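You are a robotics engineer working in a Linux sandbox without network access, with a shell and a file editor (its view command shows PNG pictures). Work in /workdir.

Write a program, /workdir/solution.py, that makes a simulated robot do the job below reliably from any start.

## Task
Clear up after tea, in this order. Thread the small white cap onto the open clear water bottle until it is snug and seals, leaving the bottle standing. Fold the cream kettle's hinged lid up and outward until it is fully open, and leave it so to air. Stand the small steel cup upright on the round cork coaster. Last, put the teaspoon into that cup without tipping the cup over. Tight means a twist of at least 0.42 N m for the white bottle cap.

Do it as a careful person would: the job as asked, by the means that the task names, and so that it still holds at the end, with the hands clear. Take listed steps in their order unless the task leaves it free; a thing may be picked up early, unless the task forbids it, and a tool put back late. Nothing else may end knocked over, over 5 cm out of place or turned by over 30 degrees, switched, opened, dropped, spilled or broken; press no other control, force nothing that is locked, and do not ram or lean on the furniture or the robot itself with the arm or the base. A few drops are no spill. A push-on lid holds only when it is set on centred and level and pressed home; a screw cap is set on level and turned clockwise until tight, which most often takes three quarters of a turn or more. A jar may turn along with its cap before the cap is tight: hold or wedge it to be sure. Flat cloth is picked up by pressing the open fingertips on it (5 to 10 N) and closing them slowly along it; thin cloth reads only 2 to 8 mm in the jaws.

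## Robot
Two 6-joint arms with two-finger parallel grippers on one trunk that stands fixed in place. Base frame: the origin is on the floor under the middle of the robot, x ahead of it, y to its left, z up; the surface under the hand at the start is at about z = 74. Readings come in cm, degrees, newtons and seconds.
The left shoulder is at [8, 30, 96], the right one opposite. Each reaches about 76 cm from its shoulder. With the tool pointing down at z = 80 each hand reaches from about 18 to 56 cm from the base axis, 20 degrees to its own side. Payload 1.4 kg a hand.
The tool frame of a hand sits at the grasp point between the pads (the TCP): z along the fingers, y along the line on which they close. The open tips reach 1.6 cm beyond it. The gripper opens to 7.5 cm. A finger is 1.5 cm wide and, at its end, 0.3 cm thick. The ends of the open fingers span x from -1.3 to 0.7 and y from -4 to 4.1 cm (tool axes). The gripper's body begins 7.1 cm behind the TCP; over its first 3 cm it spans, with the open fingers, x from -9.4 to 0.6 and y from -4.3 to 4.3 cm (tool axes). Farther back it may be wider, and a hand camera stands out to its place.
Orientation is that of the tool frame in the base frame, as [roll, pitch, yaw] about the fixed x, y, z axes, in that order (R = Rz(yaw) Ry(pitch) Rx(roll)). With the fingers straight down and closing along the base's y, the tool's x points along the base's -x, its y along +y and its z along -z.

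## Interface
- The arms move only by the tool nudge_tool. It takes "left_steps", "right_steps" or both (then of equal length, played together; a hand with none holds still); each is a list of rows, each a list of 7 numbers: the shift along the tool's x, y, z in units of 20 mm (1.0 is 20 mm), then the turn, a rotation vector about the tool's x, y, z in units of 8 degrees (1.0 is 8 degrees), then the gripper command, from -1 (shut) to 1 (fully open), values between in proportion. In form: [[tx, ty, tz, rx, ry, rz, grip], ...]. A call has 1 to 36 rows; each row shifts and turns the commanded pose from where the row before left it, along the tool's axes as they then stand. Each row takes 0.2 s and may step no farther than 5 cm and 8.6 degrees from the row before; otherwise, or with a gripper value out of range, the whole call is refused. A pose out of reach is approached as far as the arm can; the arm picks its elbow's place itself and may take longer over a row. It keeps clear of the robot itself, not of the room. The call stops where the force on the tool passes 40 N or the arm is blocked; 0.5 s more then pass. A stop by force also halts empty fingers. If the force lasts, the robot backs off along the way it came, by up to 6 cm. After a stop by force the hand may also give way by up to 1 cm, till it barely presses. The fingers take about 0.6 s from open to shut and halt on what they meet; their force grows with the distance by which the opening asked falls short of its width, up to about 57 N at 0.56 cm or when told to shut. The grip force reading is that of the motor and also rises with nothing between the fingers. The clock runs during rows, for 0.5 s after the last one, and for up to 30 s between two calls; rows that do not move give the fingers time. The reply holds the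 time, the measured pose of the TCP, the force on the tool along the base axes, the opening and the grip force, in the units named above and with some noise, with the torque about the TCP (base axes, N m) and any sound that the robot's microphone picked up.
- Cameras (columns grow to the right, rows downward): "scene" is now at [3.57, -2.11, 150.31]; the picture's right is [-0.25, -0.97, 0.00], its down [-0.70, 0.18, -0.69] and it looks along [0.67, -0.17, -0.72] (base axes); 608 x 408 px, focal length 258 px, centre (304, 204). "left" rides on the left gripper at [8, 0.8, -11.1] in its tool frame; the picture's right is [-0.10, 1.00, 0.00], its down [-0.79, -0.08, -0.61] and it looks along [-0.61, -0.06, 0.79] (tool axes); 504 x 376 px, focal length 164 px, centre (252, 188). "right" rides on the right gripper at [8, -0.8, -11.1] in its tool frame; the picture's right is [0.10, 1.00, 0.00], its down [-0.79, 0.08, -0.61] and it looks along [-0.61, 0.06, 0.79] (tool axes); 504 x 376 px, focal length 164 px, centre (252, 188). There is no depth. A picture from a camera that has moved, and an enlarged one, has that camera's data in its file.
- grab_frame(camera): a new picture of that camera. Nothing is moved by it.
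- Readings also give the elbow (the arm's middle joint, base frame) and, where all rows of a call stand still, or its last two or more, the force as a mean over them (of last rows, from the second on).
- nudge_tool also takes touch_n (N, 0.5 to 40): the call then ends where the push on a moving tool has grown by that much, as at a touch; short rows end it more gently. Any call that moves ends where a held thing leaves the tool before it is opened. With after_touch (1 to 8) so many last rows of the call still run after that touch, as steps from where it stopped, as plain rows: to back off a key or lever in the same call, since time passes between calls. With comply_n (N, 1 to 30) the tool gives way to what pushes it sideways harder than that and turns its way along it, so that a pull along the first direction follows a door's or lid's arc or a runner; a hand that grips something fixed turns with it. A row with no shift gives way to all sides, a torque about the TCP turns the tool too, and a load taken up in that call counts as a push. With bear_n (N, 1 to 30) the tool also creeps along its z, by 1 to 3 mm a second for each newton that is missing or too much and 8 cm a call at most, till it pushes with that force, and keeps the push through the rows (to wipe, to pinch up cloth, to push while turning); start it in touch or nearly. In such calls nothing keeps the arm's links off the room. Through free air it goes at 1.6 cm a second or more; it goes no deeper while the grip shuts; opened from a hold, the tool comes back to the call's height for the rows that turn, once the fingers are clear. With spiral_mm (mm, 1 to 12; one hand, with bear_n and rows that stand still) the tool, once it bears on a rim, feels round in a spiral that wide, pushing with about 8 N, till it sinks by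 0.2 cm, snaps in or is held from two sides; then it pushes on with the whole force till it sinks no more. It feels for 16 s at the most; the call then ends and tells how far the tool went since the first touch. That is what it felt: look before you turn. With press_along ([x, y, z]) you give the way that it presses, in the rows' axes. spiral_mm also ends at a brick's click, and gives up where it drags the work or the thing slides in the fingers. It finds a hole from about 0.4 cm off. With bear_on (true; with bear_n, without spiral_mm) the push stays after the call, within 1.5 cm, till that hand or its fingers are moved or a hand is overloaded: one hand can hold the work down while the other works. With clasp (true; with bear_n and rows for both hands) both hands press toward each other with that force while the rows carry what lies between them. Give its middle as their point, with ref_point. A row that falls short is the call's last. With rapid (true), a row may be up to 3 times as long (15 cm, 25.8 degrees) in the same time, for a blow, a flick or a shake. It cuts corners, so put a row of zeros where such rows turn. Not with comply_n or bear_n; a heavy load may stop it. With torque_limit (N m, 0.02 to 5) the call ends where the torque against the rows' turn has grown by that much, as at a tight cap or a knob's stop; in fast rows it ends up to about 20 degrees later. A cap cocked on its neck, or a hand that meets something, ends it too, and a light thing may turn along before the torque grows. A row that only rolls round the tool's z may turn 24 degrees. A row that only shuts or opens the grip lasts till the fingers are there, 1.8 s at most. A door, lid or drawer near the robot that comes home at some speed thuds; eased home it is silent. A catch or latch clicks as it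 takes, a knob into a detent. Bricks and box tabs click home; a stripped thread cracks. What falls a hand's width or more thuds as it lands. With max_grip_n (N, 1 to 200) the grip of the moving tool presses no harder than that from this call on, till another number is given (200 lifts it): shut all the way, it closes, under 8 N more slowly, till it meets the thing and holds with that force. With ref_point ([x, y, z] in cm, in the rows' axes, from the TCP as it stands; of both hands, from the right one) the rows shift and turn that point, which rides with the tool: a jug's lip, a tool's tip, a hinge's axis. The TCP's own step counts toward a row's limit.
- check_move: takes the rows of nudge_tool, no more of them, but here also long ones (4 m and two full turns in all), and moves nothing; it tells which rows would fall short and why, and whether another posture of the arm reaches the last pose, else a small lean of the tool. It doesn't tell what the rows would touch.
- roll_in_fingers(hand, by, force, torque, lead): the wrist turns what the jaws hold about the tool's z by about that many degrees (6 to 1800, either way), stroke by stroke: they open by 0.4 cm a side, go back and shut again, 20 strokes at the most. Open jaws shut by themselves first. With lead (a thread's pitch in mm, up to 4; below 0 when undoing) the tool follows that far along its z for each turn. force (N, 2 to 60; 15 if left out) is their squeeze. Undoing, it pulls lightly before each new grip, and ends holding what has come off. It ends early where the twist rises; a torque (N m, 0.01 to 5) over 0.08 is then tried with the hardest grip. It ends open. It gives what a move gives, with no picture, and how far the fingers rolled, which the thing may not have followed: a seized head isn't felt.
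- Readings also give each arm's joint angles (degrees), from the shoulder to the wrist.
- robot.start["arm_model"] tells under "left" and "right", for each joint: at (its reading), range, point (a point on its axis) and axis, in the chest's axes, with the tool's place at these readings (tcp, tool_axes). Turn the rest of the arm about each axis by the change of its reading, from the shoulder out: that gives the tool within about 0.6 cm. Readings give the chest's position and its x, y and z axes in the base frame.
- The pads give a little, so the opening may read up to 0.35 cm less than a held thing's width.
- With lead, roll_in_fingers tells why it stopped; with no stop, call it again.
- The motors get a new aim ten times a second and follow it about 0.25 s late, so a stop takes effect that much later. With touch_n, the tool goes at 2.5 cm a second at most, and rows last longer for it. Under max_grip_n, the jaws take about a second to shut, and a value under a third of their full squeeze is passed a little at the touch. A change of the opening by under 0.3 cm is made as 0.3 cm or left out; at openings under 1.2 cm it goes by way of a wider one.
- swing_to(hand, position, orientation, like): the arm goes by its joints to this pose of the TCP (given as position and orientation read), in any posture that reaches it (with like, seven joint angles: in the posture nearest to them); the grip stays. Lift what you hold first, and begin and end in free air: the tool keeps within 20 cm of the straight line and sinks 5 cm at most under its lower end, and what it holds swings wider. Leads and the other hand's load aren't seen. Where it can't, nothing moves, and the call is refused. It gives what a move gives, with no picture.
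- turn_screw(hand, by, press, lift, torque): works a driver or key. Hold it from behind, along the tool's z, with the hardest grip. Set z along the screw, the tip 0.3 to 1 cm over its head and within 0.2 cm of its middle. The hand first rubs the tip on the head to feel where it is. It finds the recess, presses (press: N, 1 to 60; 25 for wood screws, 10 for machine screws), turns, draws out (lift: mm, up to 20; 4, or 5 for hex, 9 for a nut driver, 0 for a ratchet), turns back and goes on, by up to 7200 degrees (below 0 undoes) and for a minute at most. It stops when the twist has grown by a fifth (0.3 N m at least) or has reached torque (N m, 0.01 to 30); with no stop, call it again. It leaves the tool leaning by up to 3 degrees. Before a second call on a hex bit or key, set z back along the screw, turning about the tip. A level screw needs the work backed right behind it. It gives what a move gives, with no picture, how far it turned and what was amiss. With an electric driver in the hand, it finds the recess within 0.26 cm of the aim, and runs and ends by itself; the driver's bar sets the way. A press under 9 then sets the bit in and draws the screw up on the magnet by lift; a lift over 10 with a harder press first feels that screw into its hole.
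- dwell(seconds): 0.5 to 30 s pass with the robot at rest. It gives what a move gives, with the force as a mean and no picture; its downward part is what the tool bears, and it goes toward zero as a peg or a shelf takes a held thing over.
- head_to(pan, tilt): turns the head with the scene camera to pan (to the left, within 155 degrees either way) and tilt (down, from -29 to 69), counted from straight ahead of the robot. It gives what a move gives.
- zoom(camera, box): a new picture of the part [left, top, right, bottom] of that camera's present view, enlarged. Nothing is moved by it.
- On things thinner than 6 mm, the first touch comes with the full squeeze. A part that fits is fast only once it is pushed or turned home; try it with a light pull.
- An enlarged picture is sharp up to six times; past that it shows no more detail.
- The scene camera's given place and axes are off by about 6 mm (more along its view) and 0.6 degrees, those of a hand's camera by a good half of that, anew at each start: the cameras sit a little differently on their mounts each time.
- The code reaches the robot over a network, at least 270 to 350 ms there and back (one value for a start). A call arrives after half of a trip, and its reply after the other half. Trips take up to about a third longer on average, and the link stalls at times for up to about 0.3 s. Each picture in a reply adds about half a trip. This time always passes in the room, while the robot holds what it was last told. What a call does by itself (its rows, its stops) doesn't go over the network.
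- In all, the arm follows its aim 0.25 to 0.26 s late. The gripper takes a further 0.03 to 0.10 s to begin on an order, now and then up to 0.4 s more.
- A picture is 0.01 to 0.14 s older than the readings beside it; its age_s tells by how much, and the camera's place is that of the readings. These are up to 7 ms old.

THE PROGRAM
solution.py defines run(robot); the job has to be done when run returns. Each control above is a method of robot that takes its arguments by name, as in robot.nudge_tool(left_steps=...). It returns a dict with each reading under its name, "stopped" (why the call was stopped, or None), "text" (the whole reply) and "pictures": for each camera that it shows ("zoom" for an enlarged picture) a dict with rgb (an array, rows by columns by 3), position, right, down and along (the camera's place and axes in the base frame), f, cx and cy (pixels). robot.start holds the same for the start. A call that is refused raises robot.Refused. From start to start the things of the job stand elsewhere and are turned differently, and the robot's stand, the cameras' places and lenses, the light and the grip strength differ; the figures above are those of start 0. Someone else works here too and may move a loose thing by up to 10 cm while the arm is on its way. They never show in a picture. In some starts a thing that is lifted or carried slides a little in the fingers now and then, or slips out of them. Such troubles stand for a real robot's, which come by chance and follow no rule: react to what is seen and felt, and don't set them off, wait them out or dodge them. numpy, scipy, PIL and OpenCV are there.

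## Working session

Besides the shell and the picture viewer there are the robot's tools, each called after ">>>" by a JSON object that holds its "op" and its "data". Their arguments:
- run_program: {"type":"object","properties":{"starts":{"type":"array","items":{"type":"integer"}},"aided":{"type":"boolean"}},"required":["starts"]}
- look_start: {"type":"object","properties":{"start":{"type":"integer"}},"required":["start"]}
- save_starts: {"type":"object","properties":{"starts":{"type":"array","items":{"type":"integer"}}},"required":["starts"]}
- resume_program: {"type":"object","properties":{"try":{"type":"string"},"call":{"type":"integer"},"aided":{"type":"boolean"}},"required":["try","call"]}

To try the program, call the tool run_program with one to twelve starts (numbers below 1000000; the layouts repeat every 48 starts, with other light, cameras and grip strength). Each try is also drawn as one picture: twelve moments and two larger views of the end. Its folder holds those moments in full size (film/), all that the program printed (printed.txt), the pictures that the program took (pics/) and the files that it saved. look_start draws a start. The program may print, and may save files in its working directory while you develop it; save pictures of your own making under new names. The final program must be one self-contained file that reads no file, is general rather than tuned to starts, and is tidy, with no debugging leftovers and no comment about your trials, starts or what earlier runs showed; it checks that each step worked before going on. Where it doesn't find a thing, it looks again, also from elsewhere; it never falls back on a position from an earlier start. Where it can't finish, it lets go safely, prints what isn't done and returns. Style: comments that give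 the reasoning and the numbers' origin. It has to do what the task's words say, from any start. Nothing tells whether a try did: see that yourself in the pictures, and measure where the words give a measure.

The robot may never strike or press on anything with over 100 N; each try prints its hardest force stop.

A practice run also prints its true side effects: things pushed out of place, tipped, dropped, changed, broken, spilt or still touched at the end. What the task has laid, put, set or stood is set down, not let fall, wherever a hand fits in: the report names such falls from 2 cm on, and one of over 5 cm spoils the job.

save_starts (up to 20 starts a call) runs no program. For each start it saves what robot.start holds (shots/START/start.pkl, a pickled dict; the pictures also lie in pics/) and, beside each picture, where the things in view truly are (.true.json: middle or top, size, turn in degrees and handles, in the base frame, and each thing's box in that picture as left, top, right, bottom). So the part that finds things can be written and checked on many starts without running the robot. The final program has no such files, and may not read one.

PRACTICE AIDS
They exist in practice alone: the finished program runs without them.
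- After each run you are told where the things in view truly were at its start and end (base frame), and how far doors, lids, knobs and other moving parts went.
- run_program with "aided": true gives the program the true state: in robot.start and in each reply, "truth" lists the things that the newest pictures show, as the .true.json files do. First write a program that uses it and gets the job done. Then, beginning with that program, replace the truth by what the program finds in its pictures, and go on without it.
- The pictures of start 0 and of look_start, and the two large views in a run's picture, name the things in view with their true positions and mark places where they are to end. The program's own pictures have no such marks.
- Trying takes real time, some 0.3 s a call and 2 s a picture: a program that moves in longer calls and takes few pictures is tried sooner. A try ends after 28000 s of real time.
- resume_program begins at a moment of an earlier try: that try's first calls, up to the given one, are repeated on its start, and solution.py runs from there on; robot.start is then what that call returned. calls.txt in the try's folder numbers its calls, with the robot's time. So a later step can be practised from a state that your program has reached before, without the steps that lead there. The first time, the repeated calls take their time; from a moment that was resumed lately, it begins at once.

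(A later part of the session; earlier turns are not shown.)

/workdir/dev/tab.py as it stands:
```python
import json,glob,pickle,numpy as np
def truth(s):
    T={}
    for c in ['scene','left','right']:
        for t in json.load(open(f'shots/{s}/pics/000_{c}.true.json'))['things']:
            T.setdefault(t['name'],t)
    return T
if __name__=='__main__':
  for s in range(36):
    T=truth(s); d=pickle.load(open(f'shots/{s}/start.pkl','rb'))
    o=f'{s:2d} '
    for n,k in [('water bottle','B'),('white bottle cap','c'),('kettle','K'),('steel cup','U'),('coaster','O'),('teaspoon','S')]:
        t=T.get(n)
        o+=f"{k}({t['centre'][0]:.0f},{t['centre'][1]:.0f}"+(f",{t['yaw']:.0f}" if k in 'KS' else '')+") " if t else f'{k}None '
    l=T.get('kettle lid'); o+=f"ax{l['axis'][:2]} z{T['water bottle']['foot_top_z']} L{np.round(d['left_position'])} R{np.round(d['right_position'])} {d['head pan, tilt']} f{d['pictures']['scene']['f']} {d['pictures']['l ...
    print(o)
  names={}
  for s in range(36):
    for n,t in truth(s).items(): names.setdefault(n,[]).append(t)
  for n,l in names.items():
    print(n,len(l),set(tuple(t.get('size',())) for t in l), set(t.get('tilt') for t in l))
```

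```bash
cd /workdir && cat dev/src/60_rig.py dev/src/65_find.py dev/src/70_bottle.py dev/src/75_kettle.py dev/src/90_debug.py
```

```text
# ---------------------------------------------------------------------------- the whole robot

class Rig:
    """The robot, its calibration and what it knows of the table."""

    def __init__(self, robot):
        self.robot, self.readings = robot, robot.start
        self.things = {}
        self.arms = {hand: Arm(self, hand) for hand in SIDE}
        self.head_error = np.zeros(6)
        self.whole = {}  # the newest whole picture of each camera
        self.chart = None

    def call(self, name, **arguments):
        reply = getattr(self.robot, name)(**arguments)
        if "left_position" in reply:
            self.readings = reply
        return reply

    def picture(self, camera, box=None):
        """A new view with its true pose, and with the arms masked."""
        if box is None:
            view = self.whole[camera] = View(self.call("grab_frame", camera=camera)["pictures"][camera])
        else:
            view = View(self.call("zoom", camera=camera, box=[float(edge) for edge in box])["pictures"]["zoom"])
            view.wood_tint = view.wood_tint if view.wood_seen else self.whole[camera].wood_tint
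        if camera == "scene":
            view.pose = view.given.corrected(self.head_error)
        else:
            view.pose = self.arms[camera].camera(self.arms[camera].q)
        for hand, arm in self.arms.items():
            if hand == camera:
                view.hide_own_hand(arm.pose, arm.gap)
            else:
                view.hide_balls(*arm.balls())
        return view

    def close_up(self, camera, points, margin=1.0):
        """A view enlarged so that it holds the points with `margin` cm to spare."""
        whole = self.whole[camera]
        pose = whole.pose if camera == "scene" else self.arms[camera].camera(self.arms[camera].q)
        points = np.reshape(points, (-1, 3))
        pixels = whole.project(points, pose)
        spare = margin * whole.f / max(((points - pose.p) @ pose.R[:, 2]).min(), 5)
        low, high = pixels.min(0) - spare, pixels.max(0) + spare
        size = whole.size * np.clip(((high - low) / whole.size).max(), 1 / 6, 1)
        corner = np.clip((low + high - size) / 2, 0, whole.size - size)
        return self.picture(camera, [*corner, *(corner + size)])

    def sight(self, arm, rough=False):
        """A whole picture from a free hand, whose grain also refines that arm's calibration."""
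        view = self.picture(arm.hand)
        found = register(self.chart, view, rough)
        if found and (rough or np.linalg.norm(view.pose.error_to(found[0])[:3]) < 1.5):
            some = np.linspace(0, len(found[1]) - 1, min(40, len(found[1]) // 2)).astype(int)
            arm.sightings.append((arm.q, view, found[1][some], found[2][some]))
            arm.refit()
            view.pose = arm.camera(arm.q)
        return view

    def draw_chart(self, views):
        """Merges the grain in the head's views; sharper views count more."""
        layers = [(*grain(view), view.f ** 2) for view in views]
        weight = sum(shown * sharp for _, shown, sharp in layers)
        merged = sum(streaks * shown * sharp for streaks, shown, sharp in layers) / (weight + 1)
        self.chart = merged.astype(np.float32), (weight > 0).astype(np.float32)

    def calibrate(self):
        """Finds the errors of both arms and of the head's camera.

        The table's grain is the target: the head charts it, and the hands look at it from postures
        that work all joints. These lie above the bottle's height and short of the kettle.
        """
        for arm in self.arms.values():
            arm.slide(arm.pose.shifted(9 * UP))
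            arm.park()
        self.call("head_to", pan=0, tilt=55)
        self.picture("scene")
        views = [self.close_up("scene", [[18, y, TABLE], [18, y + 45, TABLE], [80, y + 22, TABLE]]) for y in (-45, 0)]
        self.draw_chart(views)
        for hand, arm in self.arms.items():
            side = SIDE[hand]
            self.sight(arm, rough=True)
            for x, y, z, heading, lean, bank in ((36, 24, 98, 65, 0, 0), (45, 22, 101, -5, 42, 0),
                                                 (43, 2, 100, -35, 22, 0), (30, 4, 98, -60, 5, 20),
                                                 (34, 16, 98, -100, 0, 0), (26, 24, 98, -20, 5, -22)):
                arm.travel(Pose([x, y * side, z], aim(heading * side, lean, bank * side)))
                self.sight(arm, rough=True)
            arm.park()
            if len(arm.sightings) < 3:
                raise Setback(f"the {hand} hand's camera shows too little of the table")
        head, arms = views[0], list(self.arms.values())

        def ground(head_error):
            return lambda points: head.hit(head.project(points), TABLE, head.pose.corrected(head_error))

        def misses(x):
            parts = [x[:6] / 0.6]
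            for arm, errors in zip(arms, x[6:].reshape(2, -1)):
                parts += arm.grain_misses(errors, ground(x[:6])) + [(errors - ERROR_USUAL) / ERROR_SPREAD]
            return np.concatenate(parts)

        x = least_squares(misses, np.concatenate([np.zeros(6)] + [arm.errors for arm in arms]), max_nfev=10).x
        for arm, errors in zip(arms, x[6:].reshape(2, -1)):
            arm.errors = errors
            arm.sightings = [(*seen[:3], ground(x[:6])(seen[3])) for seen in arm.sightings]
        self.head_error = x[:6]
        for view in views + [self.whole["scene"]]:
            view.pose = view.given.corrected(self.head_error)
        self.draw_chart(views)


    def mask_things(self, view, name, place=None):
        """Masks the other things; with a `place`, only those that may stand before it."""
        for other_name, other in self.things.items():
            away = np.linalg.norm((other.p - view.pose.p)[:2])
            before = place is None or (other_name != "coaster" and away < np.linalg.norm((place - view.pose.p)[:2]) + 3)
            if other_name != name and before:
                other.hide(view)

    def look(self, name, camera="scene", guess=None, ways=ON_TABLE):
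        """Fits a thing anew in a close-up of the place where it was, or where it is guessed to be."""
        thing = guess or self.things[name]
        view = self.close_up(camera, thing.points(), 2.0)
        self.mask_things(view, name, thing.p)
        return thing.fitted([view], ways)

    def search(self, name, camera="scene"):
        """Searches all of the table that a camera shows; a thing that is found is noted."""
        if camera == "scene":
            view = self.close_up(camera, [[18, -40, TABLE], [18, 40, TABLE], [80, 0, TABLE + 23]])
        else:
            view = self.sight(self.arms[camera])
        self.mask_things(view, name)
        spots = CHART[::2, ::2].reshape(-1, 3)
        spots = spots[(np.hypot(spots[:, 0], spots[:, 1]) < 82) & (np.abs(spots[:, 1]) < 50)]
        for guess in scan(view, SHAPES[name], spots):
            thing = self.look(name, camera, guess) if guess.fit > 0.3 else guess
            if thing.is_there:
                self.things[name] = thing
                return thing
        return None

    def update(self, name):
        """Has the head look whether a thing is still in its place, and where else. False if it is gone."""
        if name in self.things:
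            thing = self.look(name)
            if thing.is_there:
                self.things[name] = thing
            if thing.is_there or thing.shown < 0.4:
                return True
        return self.search(name) is not None

    def locate(self, name):
        """Where a thing is now. If the head doesn't see it, the arms make way, and then look themselves."""
        if self.update(name):
            return self.things[name]
        self.things.pop(name, None)
        free = [arm for arm in self.arms.values() if not arm.busy]
        for arm in free:
            arm.park()
        thing = self.search(name)
        for x, y, z, heading, lean in ((45, 32, 101, -10, 42), (48, 8, 103, -25, 42), (32, 15, 100, -40, 15)):
            for arm in free:
                if thing is None:
                    side = SIDE[arm.hand]
                    arm.travel(Pose([x, y * side, z], aim(heading * side, lean)))
                    thing = self.search(name, arm.hand)
                    arm.park()
        if thing is None:
            raise Setback(f"the {name} isn't to be seen")
        return thing


# ---------------------------------------------------------------------------- step 1: the cap

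TIP = np.array([-0.3, 0.0, 1.1])  # the middle of the pads' last centimetre, in tool axes


def best_of(margin, cost, what, least=0.3):
    """The candidate with the best trade of margin (up to 2 cm) against cost."""
    score = np.where(margin > least, np.minimum(margin, 2.0) - cost, -np.inf)
    if not np.isfinite(score.max()):
        raise Setback(f"no safe way to {what}")
    return score.argmax()


def pinch(point, heading, lean):
    """The pose whose fingers straddle `point` and reach down to its height, no lower."""
    angle = np.radians(lean)
    above = 0.5 * np.cos(angle) + 1.0 * np.abs(np.sin(angle))  # from TIP to the ends' lowest corner
    return placing(TIP, point + np.asarray(above)[..., None] * UP, aim(heading, lean))


CAP_LEANS = np.arange(0, 56, 5.0)
CAP_GAP = 5.6  # the jaws' opening when they pass round the cap


def plan_sweeps(rig, holder=None):
    """For each of CAP_LEANS, the first and last heading of the left hand's widest sweep round the neck."""
    headings = np.arange(120, -150, -5.0)
    lean, heading = grid(CAP_LEANS, headings)
    poses = pinch(rig.things["bottle"].p + (BOTTLE_HEIGHT - 1.4) * UP, heading, lean)
    margins = [rig.arms["left"].margin(poses.shifted(up * UP), gap=CAP_GAP, but=["bottle", "cap"], other_arm=holder)
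               for up in (0, 3.5)]
    sweeps = np.zeros((len(CAP_LEANS), 2))
    for k, free in enumerate((np.minimum(*margins) > 0.5).reshape(len(CAP_LEANS), -1)):
        runs = np.flatnonzero(np.diff(np.r_[0, free, 0])).reshape(-1, 2)
        if len(runs):
            first, end = runs[np.diff(runs).argmax()]
            spare = max(0, end - first - 25) // 2  # 120 degrees are enough
            sweeps[k] = headings[first + spare], headings[end - 1 - spare]
    return sweeps


def plan_cap_grips(rig, holder=None):
    """Grips on the cap, with their margins, costs and leans. The lean stays till the cap is on, to keep it level."""
    sweeps = plan_sweeps(rig, holder)
    heading, lean = grid(range(-120, 121, 10), CAP_LEANS)
    sweep = np.resize(sweeps[:, 0] - sweeps[:, 1], len(lean))
    grips = pinch(rig.things["cap"].p + 0.2 * UP, heading, lean)
    margin = np.minimum(*(rig.arms["left"].margin(grips.shifted(up * UP), gap=6.5, but=["cap"], touch=["table"],
                                                  other_arm=holder) for up in (0, 6)))
    return grips, margin * (sweep >= 25), 0.015 * lean + 100 / np.maximum(sweep, 1) + 0.002 * np.abs(heading), lean


def plan_hold(rig):
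    """The right hand's grip on the bottle that leaves the left one the most room.

    The hand lies nearly level: steeper, its body would meet the bottle. Its camera then hangs
    below it, which keeps the grip high, just under the bottle's shoulder.
    """
    arm = rig.arms["right"]
    heading, lean, spare = grid(range(-10, 130, 8), (79, 85, 91), (1.0, 1.8))
    height = 10.7 * np.sin(np.radians(lean)) - 11.9 * np.cos(np.radians(lean)) + spare
    grips = placing([-0.3, 0, 0.7], rig.things["bottle"].p + height[:, None] * UP, aim(heading, lean))
    margin = np.minimum.reduce([arm.margin(grips.shifted(-back * level(heading)), gap=OPEN, but=but)
                                for back, but in ((0, ["bottle"]), (3.5, ["bottle"]), (7, []))])
    cost = np.full(len(margin), np.inf)
    for k in np.flatnonzero(margin > 0.3):
        _, cap_margin, cap_cost, _ = plan_cap_grips(rig, arm.balls(arm.joints(grips[k]), gap=6.7))
        cost[k] = np.where(cap_margin > 0.3, cap_cost - np.minimum(cap_margin, 2), np.inf).min()
    k = best_of(np.minimum(margin, 1.2), cost, "hold the bottle")
    log("hold", heading[k], lean[k], height[k].round(1), margin[k].round(2), cost[k].round(2))
    return grips[k], level(heading[k])


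def hold_bottle(rig):
    """Takes the bottle by its body where it stands, so that it can't turn with the cap."""
    arm = rig.arms["right"]
    bottle = rig.locate("bottle")
    grip, ahead = plan_hold(rig)
    arm.jaws(OPEN)
    arm.travel(grip.shifted(-7 * ahead))
    now = rig.locate("bottle")
    grip = grip.shifted(now.p - bottle.p)
    arm.reach(grip.shifted(-3.5 * ahead))
    arm.reach(grip, step=0.6, within=0.2)
    arm.jaws(0, squeeze=20)
    now = rig.look("bottle")
    log("held", bottle.p, now.p, now.fit, now.shown, arm.gap)
    rig.things["bottle"] = now


def take_cap(rig):
    arm = rig.arms["left"]
    cap = rig.locate("cap")
    grips, margin, cost, lean = plan_cap_grips(rig)
    k = best_of(margin, cost, "take the cap")
    log("cap", lean[k], margin[k], cost[k])
    arm.jaws(6.5)
    arm.travel(grips[k].shifted(6 * UP))
    rig.sight(arm)
    now = rig.look("cap", "left")
    log("cap seen", cap.p, now.p, now.fit, now.shown)
    grip = grips[k].shifted(now.p - cap.p)
    arm.reach(grip.shifted(2.2 * UP), within=0.2)
    arm.reach(grip, step=0.6)
    arm.jaws(0, squeeze=20)
    held = arm.pose.inverse() @ now.pose
    arm.slide(arm.pose.shifted(4 * UP))
    del rig.things["cap"]
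    return held, lean[k]


# ---------------------------------------------------------------------------- step 2: the kettle

LID_OPEN = 82.0
RIM = 19.6  # the height of the spout's rim
LOWER_FACE, TIP_TOP = np.array([0.65, 0, 0.3]), np.array([-0.8, 0, 1.6])  # on the shut fingers, in tool axes


def lid_frame(kettle, angle):
    """The lid's frame, with its origin on the hinge."""
    return kettle.pose @ Pose(HINGE, about(1, angle))


def on_knob(kettle, heading, lean, angle=0.0):
    """The grip on the knob at a lid angle. The knob pivots between the pads, so the hand keeps its lean."""
    lid = lid_frame(kettle, angle)
    return placing([-0.5, 0, 0.3], lid.at(KNOB - HINGE + 0.1 * UP), lid.R @ aim(heading, lean) @ about(1, -angle))


def on_spout(kettle, side, heading, lean):
    """Shut fingers that lie across the rim of the spout's left or right wall, clear of the lid."""
    return kettle.pose @ placing(LOWER_FACE, [-6.9, 1.7 * side, RIM], aim(heading, lean))


def under_lid(kettle, side, heading, lean, depth):
    """Shut fingers that reach in over the rim, `depth` past the lid's front edge."""
    return kettle.pose @ placing(TIP_TOP, [-3.6, 2.6 * side, RIM + 2.3] + depth * level(heading), aim(heading, lean))


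def on_underside(kettle, side, heading, lean, angle):
    """Shut fingers whose tips touch the lid's underside at a lid angle."""
    return placing(TIP_TOP, lid_frame(kettle, angle).at([-7.0, 1.5 * side, -0.2]), kettle.pose.R @ aim(heading, lean))


def plan_lid(rig):
    """The hand that works the lid, and heading and lean for each of the two hands' parts."""
    kettle = rig.things["kettle"]
    arm = min(rig.arms.values(), key=lambda arm: np.linalg.norm(kettle.p - ARM_BASE[arm.hand]))
    helper, side = rig.arms[OTHER[arm.hand]], SIDE[arm.hand]
    far = (np.full((1, 3), 1e3), np.zeros(1))

    def choose(who, poses, gap, cost, other_arms, what, leans=range(58, 92, 4)):
        heading, lean = grid(-SIDE[who.hand] * np.arange(-20, 76, 5.0), leans)
        way = poses(heading, lean)
        margin = np.min([who.margin(pose, gap=gap, touch=["kettle"], other_arm=other)
                         for pose in way for other in other_arms], 0)
        stretch = np.max([ramp(who.joints(pose)[:, 2], ELBOW_STRAIGHT + 35, ELBOW_STRAIGHT) for pose in way], 0)
        k = best_of(margin, cost(heading, lean) + 2 * stretch, what)
        log(what, who.hand, heading[k], lean[k], margin[k].round(2))
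        return heading[k], lean[k]

    knob = choose(arm, lambda h, l: [on_knob(kettle, h, l, a) for a in (0, 30)], 5.0,
                  lambda h, l: 0.03 * np.abs(l - 70) + 0.02 * np.abs(h + 25 * side), [far], "take the knob")
    holding = [arm.balls(arm.joints(on_knob(kettle, *knob, a)), gap=2.3) for a in (0, 28)]
    press = choose(helper, lambda h, l: [on_spout(kettle, -side, h, l)], 0.0,
                   lambda h, l: 0.02 * np.abs(l - 78) + 0.01 * np.abs(h - 45 * side), holding[:1], "press")
    prop = choose(helper, lambda h, l: [under_lid(kettle, -side, h, l, d) for d in (-2, 2)], 0.0,
                  lambda h, l: 0.03 * np.abs(l - 86) + 0.01 * np.abs(h - 40 * side), holding[1:], "prop")
    push = choose(arm, lambda h, l: [under_lid(kettle, side, h, l, 2)] + [on_underside(kettle, side, h, l, a) for a in (50, 90)],
                  0.0, lambda h, l: 0.03 * np.abs(l - 82) + 0.01 * np.abs(h + 25 * side), [far], "push", range(78, 92, 4))
    return arm, helper, knob, press, prop, push

# ---- dev only
import pickle as _pk, time as _time
_LOG = open('log.txt', 'w'); _REC = []; _TRUTH = {}; _STATE = {'n': 0, 'rig': None}
np.set_printoptions(suppress=True, linewidth=170, precision=2)
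def log(*a): print(*a, file=_LOG, flush=True)
_call, _picture, _init = Rig.call, Rig.picture, Rig.__init__
def _dinit(self, robot):
    _STATE['rig'] = self
    for t in robot.start.get('truth', []): _TRUTH[t['name']] = t
    _init(self, robot)
def _dcall(self, name, **k):
    r = _call(self, name, **k); _STATE['n'] += 1
    for t in r.get('truth', []): _TRUTH[t['name']] = t
    if 'left_position' in r:
        for h in ('left', 'right'):
            if h + '_steps' in k or k.get('hand') == h:
                extra = '|'.join(l for l in r['text'].split('\n') if not l.startswith(('left_', 'right_', 'chest', 'head', 'time', 'left joints', 'right joints')))
                P = self.arms[h].pose
                log(f"  #{_STATE['n']} {r['time_s']} {h[0]} n={len(k.get(h + '_steps', []))}", P.p, 'F', r[h + '_force'], 'T', r[h + '_ft_torque'], 'g', r[h + '_finger_gap'], r[h + '_finger_force'], {a: b for a, b in k.items() if not a.endswith('_steps')} or '', extra[:330])
    return r
def _dpicture(self, camera, box=None):
    v = _picture(self, camera, box)
    import sys
    fr = sys._getframe(1); names = []
    while fr and len(names) < 4: names.append(fr.f_code.co_name); fr = fr.f_back
    _REC.append(dict(n=_STATE['n'], cam=camera, view=v, by=names, tag=_STATE.get('tag'), truth=dict(_TRUTH), zoom=box is not None,
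                     arms={h: (a.pose.p, a.pose.R, a.gap, a.q) for h, a in self.arms.items()}))
    return v
Rig.call, Rig.picture, Rig.__init__ = _dcall, _dpicture, _dinit
_fitted=Thing.fitted
def _dfitted(self,views,*a,**k):
    t=_fitted(self,views,*a,**k)
    for v in views:
        for d in _REC[::-1]:
            if d['view'] is v:
                p,n,o,_=t.edges(v,0.25); d['draw']=(v.project(p),v.project((p+n*o[:,None])[o<9])); d['note']=f'{t.fit:.2f} {t.shown:.2f}'; d['thing']=(t.p,t.pose.R); break
    return t
Thing.fitted=_dfitted
def dump():
    out = []
    for d in _REC:
        d = dict(d); v = d.pop('view')
        d.update(f=v.f, centre=v.centre, pose=(v.pose.p, v.pose.R), given=(v.given.p, v.given.R), wood=v.wood_tint, seen=cv2.imencode('.png', np.uint8(v.seen))[1])
        out.append(d)
    rig = _STATE['rig']
    _pk.dump(dict(rec=out, errors={h: a.errors for h, a in rig.arms.items()}, head=rig.head_error, chart=rig.chart and [np.float16(c) for c in rig.chart]), open('rec.pkl', 'wb'))
def tr(*names): return ' '.join(f"{n}:{_TRUTH[n]['centre']} y{_TRUTH[n].get('yaw')} t{_TRUTH[n].get('tilt')}" for n in names if n in _TRUTH)
```

```bash
cd /workdir && cat dev/e8.py; echo ------------; cat dev/e9.py; echo ----------; cat dev/lib.py dev/fake.py dev/build.sh dev/sh.py; cat dev/t12.py
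```

```text
def tr(*names): return ' '.join(f"{n}:{_TRUTH[n]['centre']} y{_TRUTH[n]['yaw']} t{_TRUTH[n]['tilt']}" for n in names if n in _TRUTH)
def run(robot):
    rig=Rig(robot)
    try:
        rig.calibrate()
        for n in SHAPES: t=rig.locate(n)
        hold_bottle(rig); rig.arms['right'].jaws(0,squeeze=40)
        held,lean=take_cap(rig)
        arm=rig.arms['left']; b=rig.things['bottle']
        first,last=plan_sweeps(rig)[int(lean/5)]; log('sweep',first,last,'held',held.p)
        over=placing(held.p,b.p+(BOTTLE_HEIGHT+0.5)*UP,aim(first,lean))
        arm.load=np.array([[*held.at([0,0,0.8]),2.3]])
        arm.travel(over.shifted(2.5*UP)); arm.reach(over,within=0.1)
        pts=Thing(BOTTLE,b.pose).points(); pts=pts[pts[:,2]>88]; pts=np.vstack([pts,pts+2*UP])
        def see(t): rig.close_up('left',pts,0.5); log('>>',t,(arm.pose@held).p-b.p,tr('white bottle cap','water bottle'))
        see('over')
        z=BOTTLE_HEIGHT-1.5
        arm.slide(over.shifted(-2*UP),step=0.3); see('down')
        z=(arm.pose@held).p[2]-74
        for k in range(9):
            c=b.p+(z-0.1)*UP
            why=arm.slide(*[placing(held.p,c,aim(a,lean)) for a in np.arange(first-3,last-1,-3)],turn=8,push=[0,0,-3,0,0,0],torque_limit=0.25)
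            r=rig.call('dwell',seconds=0.6); log('stroke',k,why,bearing(np.cross(arm.pose.R[:,1],UP)),r['left_force'],r['left_ft_torque'],r['right_force'],r['right_ft_torque'])
            see('stroke'); z=(arm.pose@held).p[2]-74; h=bearing(np.cross(arm.pose.R[:,1],UP))
            if why:
                c=(arm.pose@held).p
                for a in np.arange(2,50,2.5):
                    if h-a<last-12: break
                    w=arm.slide(placing(held.p,c,aim(h-a,lean))); r=rig.call('dwell',seconds=0.6)
                    rig.picture('left')
                    log('wind',a,round(h-bearing(np.cross(arm.pose.R[:,1],UP)),1),'R',round(bearing(rig.arms['right'].pose.R[:,2]),1),r['left_ft_torque'][2],r['right_ft_torque'][2],tr('white bottle cap','water bottle'),w,[l for l in r['text'].split('\n') if 'sound' in l or 'heard' in l])
            arm.slide(arm.pose)
            arm.jaws(CAP_GAP); pass
            if why: break
            c=b.p+z*UP
            arm.slide(*[placing(held.p,c,aim(a,lean)) for a in np.linspace(h,first,int((first-h)/6)+2)[1:]],turn=8); arm.reach(placing(held.p,c,aim(first,lean)))
            arm.jaws(0,squeeze=45)
        arm.jaws(6.5); arm.load=None; arm.slide(arm.pose.shifted(5*UP)); r=rig.arms['right']; r.jaws(OPEN); r.slide(r.pose.shifted(-7*r.pose.R[:,2]))
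        rig.close_up('scene',pts,4)
    finally: dump()
------------
def run(robot):
    rig=Rig(robot)
    try:
        rig.calibrate()
        for n in ('kettle','bottle','cup'): t=rig.locate(n)
        k=rig.things['kettle']; log('kettle',k.p,bearing(k.pose.R[:,0]),_TRUTH['kettle']['yaw'])
        arm,helper,knob,press,prop,push=plan_lid(rig); side=SIDE[arm.hand]
        pts=k.pose.at(lathe((8,0),(7,31)))
        def see(t,scene=False):
            rig.picture(helper.hand); r=rig.call('dwell',seconds=0.5)
            if scene: rig.close_up('scene',pts,1)
            log('>>',t,_TRUTH['kettle lid']['now'],tr('kettle'),k.pose.inverse().at(arm.pose.p),r[arm.hand+'_force'],k.pose.inverse().at(helper.pose.at(LOWER_FACE)),r[helper.hand+'_force'],r[arm.hand+'_finger_gap'])
            for a in (arm,helper):
                here=forward(a.hand,a.q); S=np.array([here.error_to(forward(a.hand,a.q+0.1*s))*10 for s in np.eye(6)])
                log('tau',a.hand,(S@(np.r_[r[a.hand+'_force'],r[a.hand+'_ft_torque']]*np.repeat([np.degrees(0.01),1],3))).tolist(),(inverse(a.hand,a.command)-a.q).tolist())
            return _TRUTH['kettle lid']['now'],_TRUTH['kettle']
        g=on_knob(k,*knob); s=on_spout(k,-side,*press)
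        arm.jaws(5); arm.travel(g.shifted(-4*g.R[:,2]+1*UP)); arm.reach(g,step=0.6,within=0.25); arm.jaws(0,squeeze=200)
        helper.jaws(0); helper.travel(s.shifted(-4*s.R[:,2]+1.5*UP)); helper.reach(s.shifted(0.6*UP),step=0.6,within=0.25); see('ready',True)
        q,qs=arm.joints(g),helper.joints(s); P0=0
        for F in np.arange(8,33,2.0):
            P=0.8*F; helper.send([helper.pushing(qs,-f*UP) for f in np.linspace(P0,P,int((P-P0)/1.5)+2)[1:]]); P0=P
            why=arm.send([arm.pushing(q,f*UP) for f in np.r_[np.linspace(3,F,5)[1:],np.linspace(F,3,4)[1:]]],rapid=True)
            if why: log('STOP',why)
            a,t=see(F)
            if a>2 or t['tilt']>4 or why: break
        if not why: helper.send([helper.pushing(qs,-f*UP) for f in np.linspace(P0,0,6)[1:]])
        helper.slide(s.shifted(0.8*UP)); see('eased')
        if a>3 and not why:
            arm.slide(*[on_knob(k,*knob,b) for b in (20,24,28)],step=0.6); see('lifted')
            helper.reach(under_lid(k,-side,*prop,-2.5),within=0.3); helper.slide(under_lid(k,-side,*prop,2),step=0.6); see('propped',True)
            arm.jaws(5); arm.slide(arm.pose.shifted(-7*arm.pose.R[:,2]+UP),step=1); see('let go')
            arm.jaws(0); arm.reach(under_lid(k,side,*push,-3.5),within=0.3); arm.slide(under_lid(k,side,*push,2),step=0.6); see('under',True)
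            helper.slide(helper.pose.shifted(-7*helper.pose.R[:,2])); see('helper out')
            b0=35
            for b in (60,68,75,82,90):
                arm.slide(*[on_underside(k,side,*push,c) for c in np.linspace(b0,b,int((b-b0)/5)+2)],step=0.6); see(f'push {b}'); b0=b
                arm.slide(arm.pose.shifted(-0.8*k.pose.R[:,0]),step=0.4); see('  back')
            arm.slide(arm.pose.shifted(-10*k.pose.R[:,0]))
        else:
            arm.jaws(5); arm.slide(arm.pose.shifted(-8*arm.pose.R[:,2]+UP)); helper.slide(helper.pose.shifted(-7*helper.pose.R[:,2]))
        arm.park(); helper.park(); see('end',True)
    finally: dump()
----------
"""loads the source parts into one namespace for offline tests"""
import glob,pickle,sys,time,json
import numpy as np
np.set_printoptions(suppress=True,linewidth=170,precision=2)
exec(compile(''.join(open(_f).read() for _f in sorted(glob.glob('/workdir/dev/src/[0-8]*.py'))),'src','exec'))
def log(*a): pass
sys.path.insert(0,'/workdir/dev')
from mont import mont
def readpose(r,h): return Pose(r[h+'_position'],Rotation.from_euler('xyz',r[h+'_orientation'],degrees=True).as_matrix())
from PIL import Image
def load(run):
    d=glob.glob(f'/workdir/runs/{run}*')[0] if not run.startswith('/') else run
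    A=pickle.load(open(d+'/rec.pkl','rb')); A['dir']=d
    fs=sorted((f for f in glob.glob(d+'/pics/*.png') if int(f.split('/')[-1].split('_')[0])>0),key=lambda f:int(f.split('/')[-1].split('_')[0]))[-len(A['rec']):]
    for r,f in zip(A['rec'],fs): r['dir']=d; r['file']=f
    return A
def viewof(r):
    f=r['file']; R=r['given'][1]
    v=View(dict(rgb=np.array(Image.open(f).convert('RGB')),f=r['f'],cx=r['centre'][0],cy=r['centre'][1],position=r['given'][0],right=R[:,0],down=R[:,1],along=R[:,2]))
    v.pose=Pose(*r['pose']); v.wood_tint=r['wood']; v.seen=cv2.imdecode(r['seen'],0).astype(np.float32); return v
def draw(view,things,scale=1,reach=0.25):
    im=cv2.resize(view.rgb,None,fx=scale,fy=scale,interpolation=cv2.INTER_CUBIC).copy()
    for t in things:
        p,n,o,_=t.edges(view,reach)
        for a in view.project(p): cv2.circle(im,tuple(int(v) for v in a*scale),1,(0,255,0),-1)
        for a in view.project((p+n*o[:,None])[o<9]): cv2.circle(im,tuple(int(v) for v in a*scale),1,(0,120,255),-1)
    return im
NAMES={'kettle':'kettle','bottle':'water bottle','coaster':'coaster','cup':'steel cup','spoon':'teaspoon','cap':'white bottle cap'}
def truthxy(T,n):
    t=T[NAMES[n]]; c=np.array(t['centre'][:2])
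    if n=='kettle': c=c-3.15*level(t['yaw'])[:2]
    return c,t['yaw']
RUNS=['009_start3']+[f'010_start{k}' for k in (49,55,58,60,63,69,76,83)]
"""a rig without a robot, with the things where they truly are"""
exec(open('/workdir/dev/lib.py').read())
def truth_of(s):
    T={}
    for f in glob.glob(f'/workdir/shots/{s}/pics/*.true.json'):
        J=json.load(open(f)); T.update({t['name']:t for t in (J if isinstance(J,list) else J['things'])})
    return T
def put(rig,hand,pose,gap=7.5):
    rig.readings[hand+'_position']=pose.p; rig.readings[hand+'_orientation']=Rotation.from_matrix(pose.R).as_euler('xyz',degrees=True); rig.readings[hand+'_finger_gap']=gap
def fake(s):
    class R: start=pickle.load(open(f'/workdir/shots/{s}/start.pkl','rb'))
    rig=Rig(R); T=truth_of(s)
    for n in SHAPES:
        if NAMES[n] in T:
            c,y=truthxy(T,n); rig.things[n]=Thing(SHAPES[n],Pose([*c,TABLE],about(2,y)),1,1)
    for h in SIDE: put(rig,h,Pose([27,38*SIDE[h],97],aim(15*SIDE[h])))
    return rig
#!/bin/bash
# build.sh final | build.sh extra.py...
cd /workdir
if [ "$1" = final ]; then cat dev/src/[0-8]*.py > solution.py; else cat dev/src/*.py "$@" > solution.py; fi
python3 -m py_compile solution.py && wc -l solution.py
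"""sh.py run first_call [last_call] : montage of the program's pictures"""
exec(open('/workdir/dev/lib.py').read())
A=load(sys.argv[1]); a=int(sys.argv[2]); b=int(sys.argv[3]) if len(sys.argv)>3 else 9999
cams=sys.argv[4].split(',') if len(sys.argv)>4 else ['left','right','scene']
ims=[]
for r in A['rec']:
    if a<=r['n']<=b and r['cam'] in cams:
        im=np.array(Image.open(r['file']).convert('RGB'))
        if 'draw' in r:
            for x in r['draw'][0]: cv2.circle(im,(int(x[0]),int(x[1])),1,(0,255,0),-1)
            for x in r['draw'][1]: cv2.circle(im,(int(x[0]),int(x[1])),1,(0,120,255),-1)
        im=cv2.resize(im,(456,int(456*im.shape[0]/im.shape[1])),interpolation=cv2.INTER_AREA)
        cv2.putText(im,f"{r['n']} {r['cam']} {r.get('note','')}",(3,14),0,0.45,(255,255,0),1); ims.append(im)
mont(ims[:16],'/workdir/dev/v.png',4,456); print(len(ims))
exec(open('/workdir/dev/fake.py').read())
def log(*a): print(*a[:1],*a[2:],end=' | ')
for s in (0,1,3,4,6,12,13,18,20,28,35):
    rig=fake(s); print(s,end=': ')
    try: print(plan_lid(rig)[0].hand)
    except Setback as e: print(e)
```

```bash
cd /workdir && python3 dev/tab.py 2>/dev/null | head -60; ls runs | tail -8; cat shots/0/pics/000_scene.true.json | head -c 3000
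```

```text
 0 B(45,2) c(55,16) K(68,-10,0) U(47,-33) O(48,-9) S(36,-13,81) ax[0.0, 1.0] z[74.0, 91.9] L[39. 30. 89.] R[ 40. -30.  88.] [-14.5, 46.2] f258.5 164.3
 1 B(44,25) c(54,26) K(67,0,0) U(53,-18) O(44,5) S(30,-0,-108) ax[0.0, 1.0] z[74.0, 91.9] L[31. 30. 88.] R[ 39. -30.  88.] [-2.4, 53.3] f285.5 164.3
 2 B(56,4) c(55,16) K(68,-10,0) U(53,-29) O(47,-14) S(33,-14,62) ax[0.0, 1.0] z[74.0, 91.9] L[40. 30. 88.] R[ 39. -30.  88.] [-3.7, 53.7] f294.2 164.3
 3 B(41,9) c(39,19) K(66,10,45) U(56,-23) O(51,-5) S(43,-16,101) ax[-0.71, 0.71] z[74.0, 91.9] L[40. 30. 89.] R[ 40. -30.  88.] [-16.8, 61.1] f293.8 164.3
 4 B(40,24) c(51,26) K(64,0,0) U(35,-18) O(45,1) S(31,-4,39) ax[0.0, 1.0] z[74.0, 91.9] L[31. 30. 89.] R[ 40. -30.  88.] [-6.0, 59.4] f281.8 164.3
 5 B(39,9) c(51,21) K(64,-5,0) U(45,-28) O(45,-6) S(28,-7,84) ax[0.0, 1.0] z[74.0, 91.9] L[40. 30. 89.] R[ 40. -30.  88.] [7.4, 55.6] f268.1 164.3
 6 B(50,15) c(62,21) K(75,-5,0) U(47,-22) O(52,-4) S(34,-10,67) ax[0.0, 1.0] z[74.0, 91.9] L[40. 30. 88.] R[ 40. -30.  87.] [6.6, 54.6] f263.1 164.3
 7 B(48,19) c(59,21) K(72,-5,0) U(57,-26) O(55,-2) S(30,-10,-151) ax[0.0, 1.0] z[74.0, 91.9] L[40. 30. 88.] R[ 40. -30.  87.] [-16.8, 51.9] f240.4 164.3
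 8 B(58,13) c(51,25) K(64,-1,0) U(55,-21) O(44,-6) S(34,-3,82) ax[0.0, 1.0] z[74.0, 91.9] L[40. 30. 89.] R[ 40. -30.  88.] [7.2, 54.2] f255.0 164.3
 9 B(42,16) c(51,18) K(64,-8,0) U(41,-25) O(42,-8) S(30,4,118) ax[0.0, 1.0] z[74.0, 91.9] L[40. 30. 88.] R[ 39. -30.  88.] [-14.4, 61.2] f241.7 164.3
10 B(60,11) c(56,21) K(69,-5,0) U(42,-21) O(50,-4) S(29,2,52) ax[0.0, 1.0] z[74.0, 91.9] L[40. 30. 89.] R[ 40. -30.  87.] [2.3, 54.3] f312.5 164.3
11 B(40,19) c(51,19) K(64,-7,0) U(43,-36) O(42,-3) S(31,-2,69) ax[0.0, 1.0] z[74.0, 91.9] L[40. 30. 89.] R[ 40. -30.  88.] [-3.4, 54.5] f287.2 164.3
12 B(62,18) c(57,26) K(70,0,0) U(52,-16) O(51,4) S(37,1,-101) ax[0.0, 1.0] z[74.0, 91.9] L[40. 30. 89.] R[ 40. -30.  88.] [-9.6, 57.3] f286.3 164.3
13 B(48,10) c(62,21) K(75,-5,0) U(58,-14) O(57,-1) S(34,-7,-164) ax[0.0, 1.0] z[74.0, 91.9] L[40. 30. 89.] R[ 40. -30.  88.] [22.6, 55.4] f244.9 164.3
14 B(42,22) c(56,21) K(69,-5,0) U(49,-25) O(48,5) S(31,-15,61) ax[0.0, 1.0] z[74.0, 91.9] L[40. 30. 89.] R[ 40. -30.  89.] [12.4, 56.5] f301.5 164.3
15 B(50,18) c(60,16) K(73,-10,0) U(56,-38) O(44,-7) S(36,-20,14) ax[0.0, 1.0] z[74.0, 91.9] L[40. 30. 89.] R[ 40. -30.  88.] [2.3, 53.2] f302.5 164.3
16 B(43,23) c(56,25) K(69,-1,0) U(47,-15) O(49,3) S(36,-6,-83) ax[0.0, 1.0] z[74.0, 91.9] L[31. 30. 88.] R[ 40. -30.  88.] [0.4, 52.1] f283.1 164.3
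17 B(35,6) c(51,18) K(64,-8,0) U(52,-24) O(44,-11) S(32,-9,83) ax[0.0, 1.0] z[74.0, 91.9] L[40. 30. 89.] R[ 40. -30.  88.] [7.4, 57.6] f311.8 164.3
18 B(54,11) c(62,16) K(75,-10,0) U(57,-30) O(54,-14) S(38,-6,166) ax[0.0, 1.0] z[74.0, 91.9] L[40. 30. 89.] R[ 40. -30.  88.] [-2.8, 52.2] f248.2 164.3
19 B(50,9) c(60,16) K(73,-10,0) U(51,-29) O(54,-10) S(40,-10,-146) ax[0.0, 1.0] z[74.0, 91.9] L[40. 30. 88.] R[ 40. -30.  88.] [-25.5, 59.1] f247.0 164.3
20 B(46,-0) c(51,16) K(64,-10,0) U(53,-36) O(44,-13) S(33,-16,90) ax[0.0, 1.0] z[74.0, 91.9] L[40. 30. 89.] R[ 40. -30.  88.] [-10.3, 47.6] f285.5 164.3
21 B(45,7) c(39,19) K(67,10,45) U(59,-21) O(50,-3) S(34,-6,-58) ax[-0.71, 0.71] z[74.0, 91.9] L[40. 30. 88.] R[ 40. -30.  88.] [1.9, 60.5] f242.9 164.3
22 B(54,9) c(56,21) K(69,-5,0) U(48,-34) O(49,-10) S(36,-4,-86) ax[0.0, 1.0] z[74.0, 91.9] L[40. 30. 88.] R[ 40. -30.  88.] [-12.7, 44.5] f245.9 164.3
23 B(59,8) c(56,18) K(69,-8,0) U(49,-31) O(50,-10) S(32,-12,95) ax[0.0, 1.0] z[74.0, 91.9] L[40. 30. 88.] R[ 40. -30.  88.] [-11.7, 47.3] f260.3 164.3
24 B(48,11) c(61,21) K(74,-5,0) U(50,-31) O(52,-0) S(36,-4,33) ax[0.0, 1.0] z[74.0, 91.9] L[39. 30. 89.] R[ 39. -30.  88.] [1.2, 50.7] f300.0 164.3
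25 B(58,9) c(51,21) K(64,-5,0) U(50,-24) O(44,-6) S(28,7,-163) ax[0.0, 1.0] z[74.0, 91.9] L[40. 30. 89.] R[ 40. -30.  88.] [9.1, 51.6] f259.3 164.3
26 B(35,8) c(54,21) K(68,-5,0) U(45,-28) O(48,4) S(36,-10,-77) ax[0.0, 1.0] z[74.0, 91.9] L[40. 30. 89.] R[ 40. -30.  88.] [1.5, 53.5] f270.0 164.3
27 B(46,15) c(55,16) K(68,-10,0) U(50,-34) O(46,-14) S(30,2,96) ax[0.0, 1.0] z[74.0, 91.9] L[40. 30. 89.] R[ 40. -30.  88.] [-4.4, 50.9] f228.3 164.3
28 B(28,14) c(48,21) K(61,-5,0) U(42,-28) O(42,-6) S(28,-1,-113) ax[0.0, 1.0] z[74.0, 91.9] L[40. 30. 89.] R[ 40. -30.  88.] [-8.6, 53.1] f233.8 164.3
29 B(35,20) c(51,26) K(64,0,0) U(57,-21) O(46,4) S(32,12,-7) ax[0.0, 1.0] z[74.0, 91.9] L[40. 30. 88.] R[ 39. -30.  88.] [14.8, 58.3] f254.1 164.3
30 B(57,12) c(59,21) K(72,-5,0) U(42,-23) O(40,-1) S(32,-15,-104) ax[0.0, 1.0] z[74.0, 91.9] L[40. 30. 89.] R[ 40. -30.  87.] [8.7, 51.5] f235.9 164.3
31 B(49,11) c(58,21) K(71,-5,0) U(56,-26) O(53,-11) S(37,-6,55) ax[0.0, 1.0] z[74.0, 91.9] L[40. 30. 88.] R[ 40. -30.  88.] [-16.6, 53.3] f286.1 164.3
32 B(62,11) c(61,21) K(74,-5,0) U(51,-29) O(53,-4) S(43,-10,-92) ax[0.0, 1.0] z[74.0, 91.9] L[40. 30. 89.] R[ 40. -30.  88.] [-11.6, 42.2] f260.3 164.3
33 B(38,16) c(56,26) K(69,0,0) U(40,-24) O(50,4) S(35,-0,62) ax[0.0, 1.0] z[74.0, 91.9] L[40. 30. 88.] R[ 40. -30.  88.] [-12.1, 52.9] f308.7 164.3
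34 B(46,22) c(56,20) K(69,-6,0) U(41,-20) O(49,-7) S(37,-4,68) ax[0.0, 1.0] z[74.0, 91.9] L[40. 30. 89.] R[ 39. -30.  89.] [-0.5, 47.9] f228.8 164.3
35 B(27,10) c(46,20) K(59,-6,0) U(36,-22) O(39,4) S(25,-10,40) ax[0.0, 1.0] z[74.0, 91.9] L[40. 30. 89.] R[ 40. -30.  88.] [-8.7, 60.5] f268.0 164.3
water bottle 36 {(6.9, 6.7, 17.9)} {0}
kettle lid 36 {()} {None}
steel cup 36 {(7.4, 7.2, 5.2)} {0}
coaster 36 {(10.0, 10.0, 0.6)} {0}
teaspoon 36 {(14.0, 2.9, 1.4)} {0}
white bottle cap 36 {(4.3, 4.3, 1.7)} {0}
wipe pack lid 35 {()} {None}
wet wipe pack 35 {(21.6, 11.8, 5.1)} {0}
battery 30 {(4.4, 1.0, 1.0)} {0}
kettle switch 34 {()} {None}
kettle 36 {(21.9, 15.6, 19.6)} {0}
drying cloth 26 {()} {None}
used battery box 33 {(8.0, 6.0, 4.5)} {0}
steel flask 2 {(6.4, 6.4, 21.3)} {0}
blue bottle cap 2 {(3.6, 3.6, 1.6)} {0}
frosted bottle 2 {(6.0, 6.0, 16.3)} {0}
white strainer collar 2 {(6.4, 6.2, 3.7)} {180}
crumpled wipe 2 {()} {None}
019_start20
019_start28
019_start35
020_start28
021_start18
021_start28
022_start18
022_start28
{"time_s": 0.0, "things": [{"name": "water bottle", "centre": [45.2, 2.3, 82.9], "size": [6.9, 6.7, 17.9], "yaw": 82.0, "tilt": 0, "foot_top_z": [74.0, 91.9], "box": [242, 246, 270, 292]}, {"name": "kettle lid", "centre": [65.2, -9.9, 93.9], "handles": [[63.6, -10.0, 96.2]], "moves": "turns", "axis": [0.0, 1.0, 0.0], "pivot": [71.1, -10.0, 93.9], "now": -0.0, "shut_open": [0.0, 82.0], "box": [265, 177, 301, 202]}, {"name": "steel cup", "centre": [46.9, -33.3, 76.6], "size": [7.4, 7.2, 5.2], "yaw": 36.0, "tilt": 0, "foot_top_z": [74.0, 79.2], "box": [353, 239, 376, 264]}, {"name": "coaster", "centre": [47.6, -8.7, 74.3], "size": [10.0, 10.0, 0.6], "yaw": 169.0, "tilt": 0, "foot_top_z": [74.0, 74.6], "box": [277, 256, 307, 283]}, {"name": "teaspoon", "centre":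 [36.5, -13.0, 74.7], "size": [14.0, 2.9, 1.4], "yaw": 81.0, "tilt": 0, "foot_top_z": [74.0, 75.4], "handles": [[36.2, -14.9, 74.7]], "box": [290, 293, 335, 302]}, {"name": "white bottle cap", "centre": [54.9, 16.0, 74.8], "size": [4.3, 4.3, 1.7], "yaw": -180.0, "tilt": 0, "foot_top_z": [74.0, 75.7], "box": [208, 258, 222, 271]}, {"name": "wipe pack lid", "centre": [69.5, 36.5, 79.0], "handles": [[72.5, 37.7, 79.0]], "moves": "turns", "axis": [0.37, -0.93, 0.0], "pivot": [66.9, 35.5, 78.9], "now": -0.0, "shut_open": [0.0, 150.0], "box": [136, 224, 167, 245]}, {"name": "wet wipe pack", "centre": [69.5, 36.5, 76.6], "size": [21.6, 11.8, 5.1], "yaw": 112.0, "tilt": 0, "foot_top_z": [74.0, 79.1], "box": [130, 217, 190, 250]}, {"name": "battery", "centre": [55.5, -56.0, 74.5], "size": [4.4, 1.0, 1.0], "yaw": 90.0, "tilt": 0, "foot_top_z": [74.0, 75.0], "box": [403, 223, 415, 227]}, {"name": "battery", "centre": [58.0, -56.0, 74.5], "size": [4.4, 1.0, 1.0], "yaw": -100.0, "tilt": 0, "foot_top_z": [74.0, 75.0], "box": [399, 219, 411, 222]}, {"name": "kettle switch", "centre": [70.4, -19.7, 76.2], "handles": [[70.7, -20.1, 76.6]], "moves": "turns", "axis": [0.87, 0.5, 0.0], "pivot": [68.5, -16.3, 76.2], "now": -0.0, "shut_open": [0.0, 14.0], "box": [305, 207, 312, 214]}, {"name": "kettle", "centre": [68.0, -10.0, 83.8], "size": [21.9, 15.6, 19.6], "yaw": 0.0, "tilt": 0, "foot_top_z": [74.0, 93.6], "handles": [[77.4, -10.0, 85.3]], "box": [265, 172, 307, 246]}, {"name": "drying cloth", "centre": [72.9, -42.2, 74.1], "corners": [[62.7, -57.2, 74.1], [88.2, -52.1, 74.3], [83.5, -26.3, 74.2], [57.9, -31.3, 74.5]], "top_z": 74.5, "own_corners": [[83.5, -26.3, 74.2], [57.9, -31.3, 74.5], [62.7, -57.2, 74.1], [88.2, -52.1, 74.3]], "lies_open": 1.0, "box": [316, 180, 402, 232]}, {"name":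 "used battery box", "centre": [53.0, -65.5, 76.2], "size": [8.0, 6.0, 4.5], "yaw": -180.0, "tilt": 0, "foot_top_z": [74.0, 78.5], "box": [422, 214, 426, 226]}]}
```

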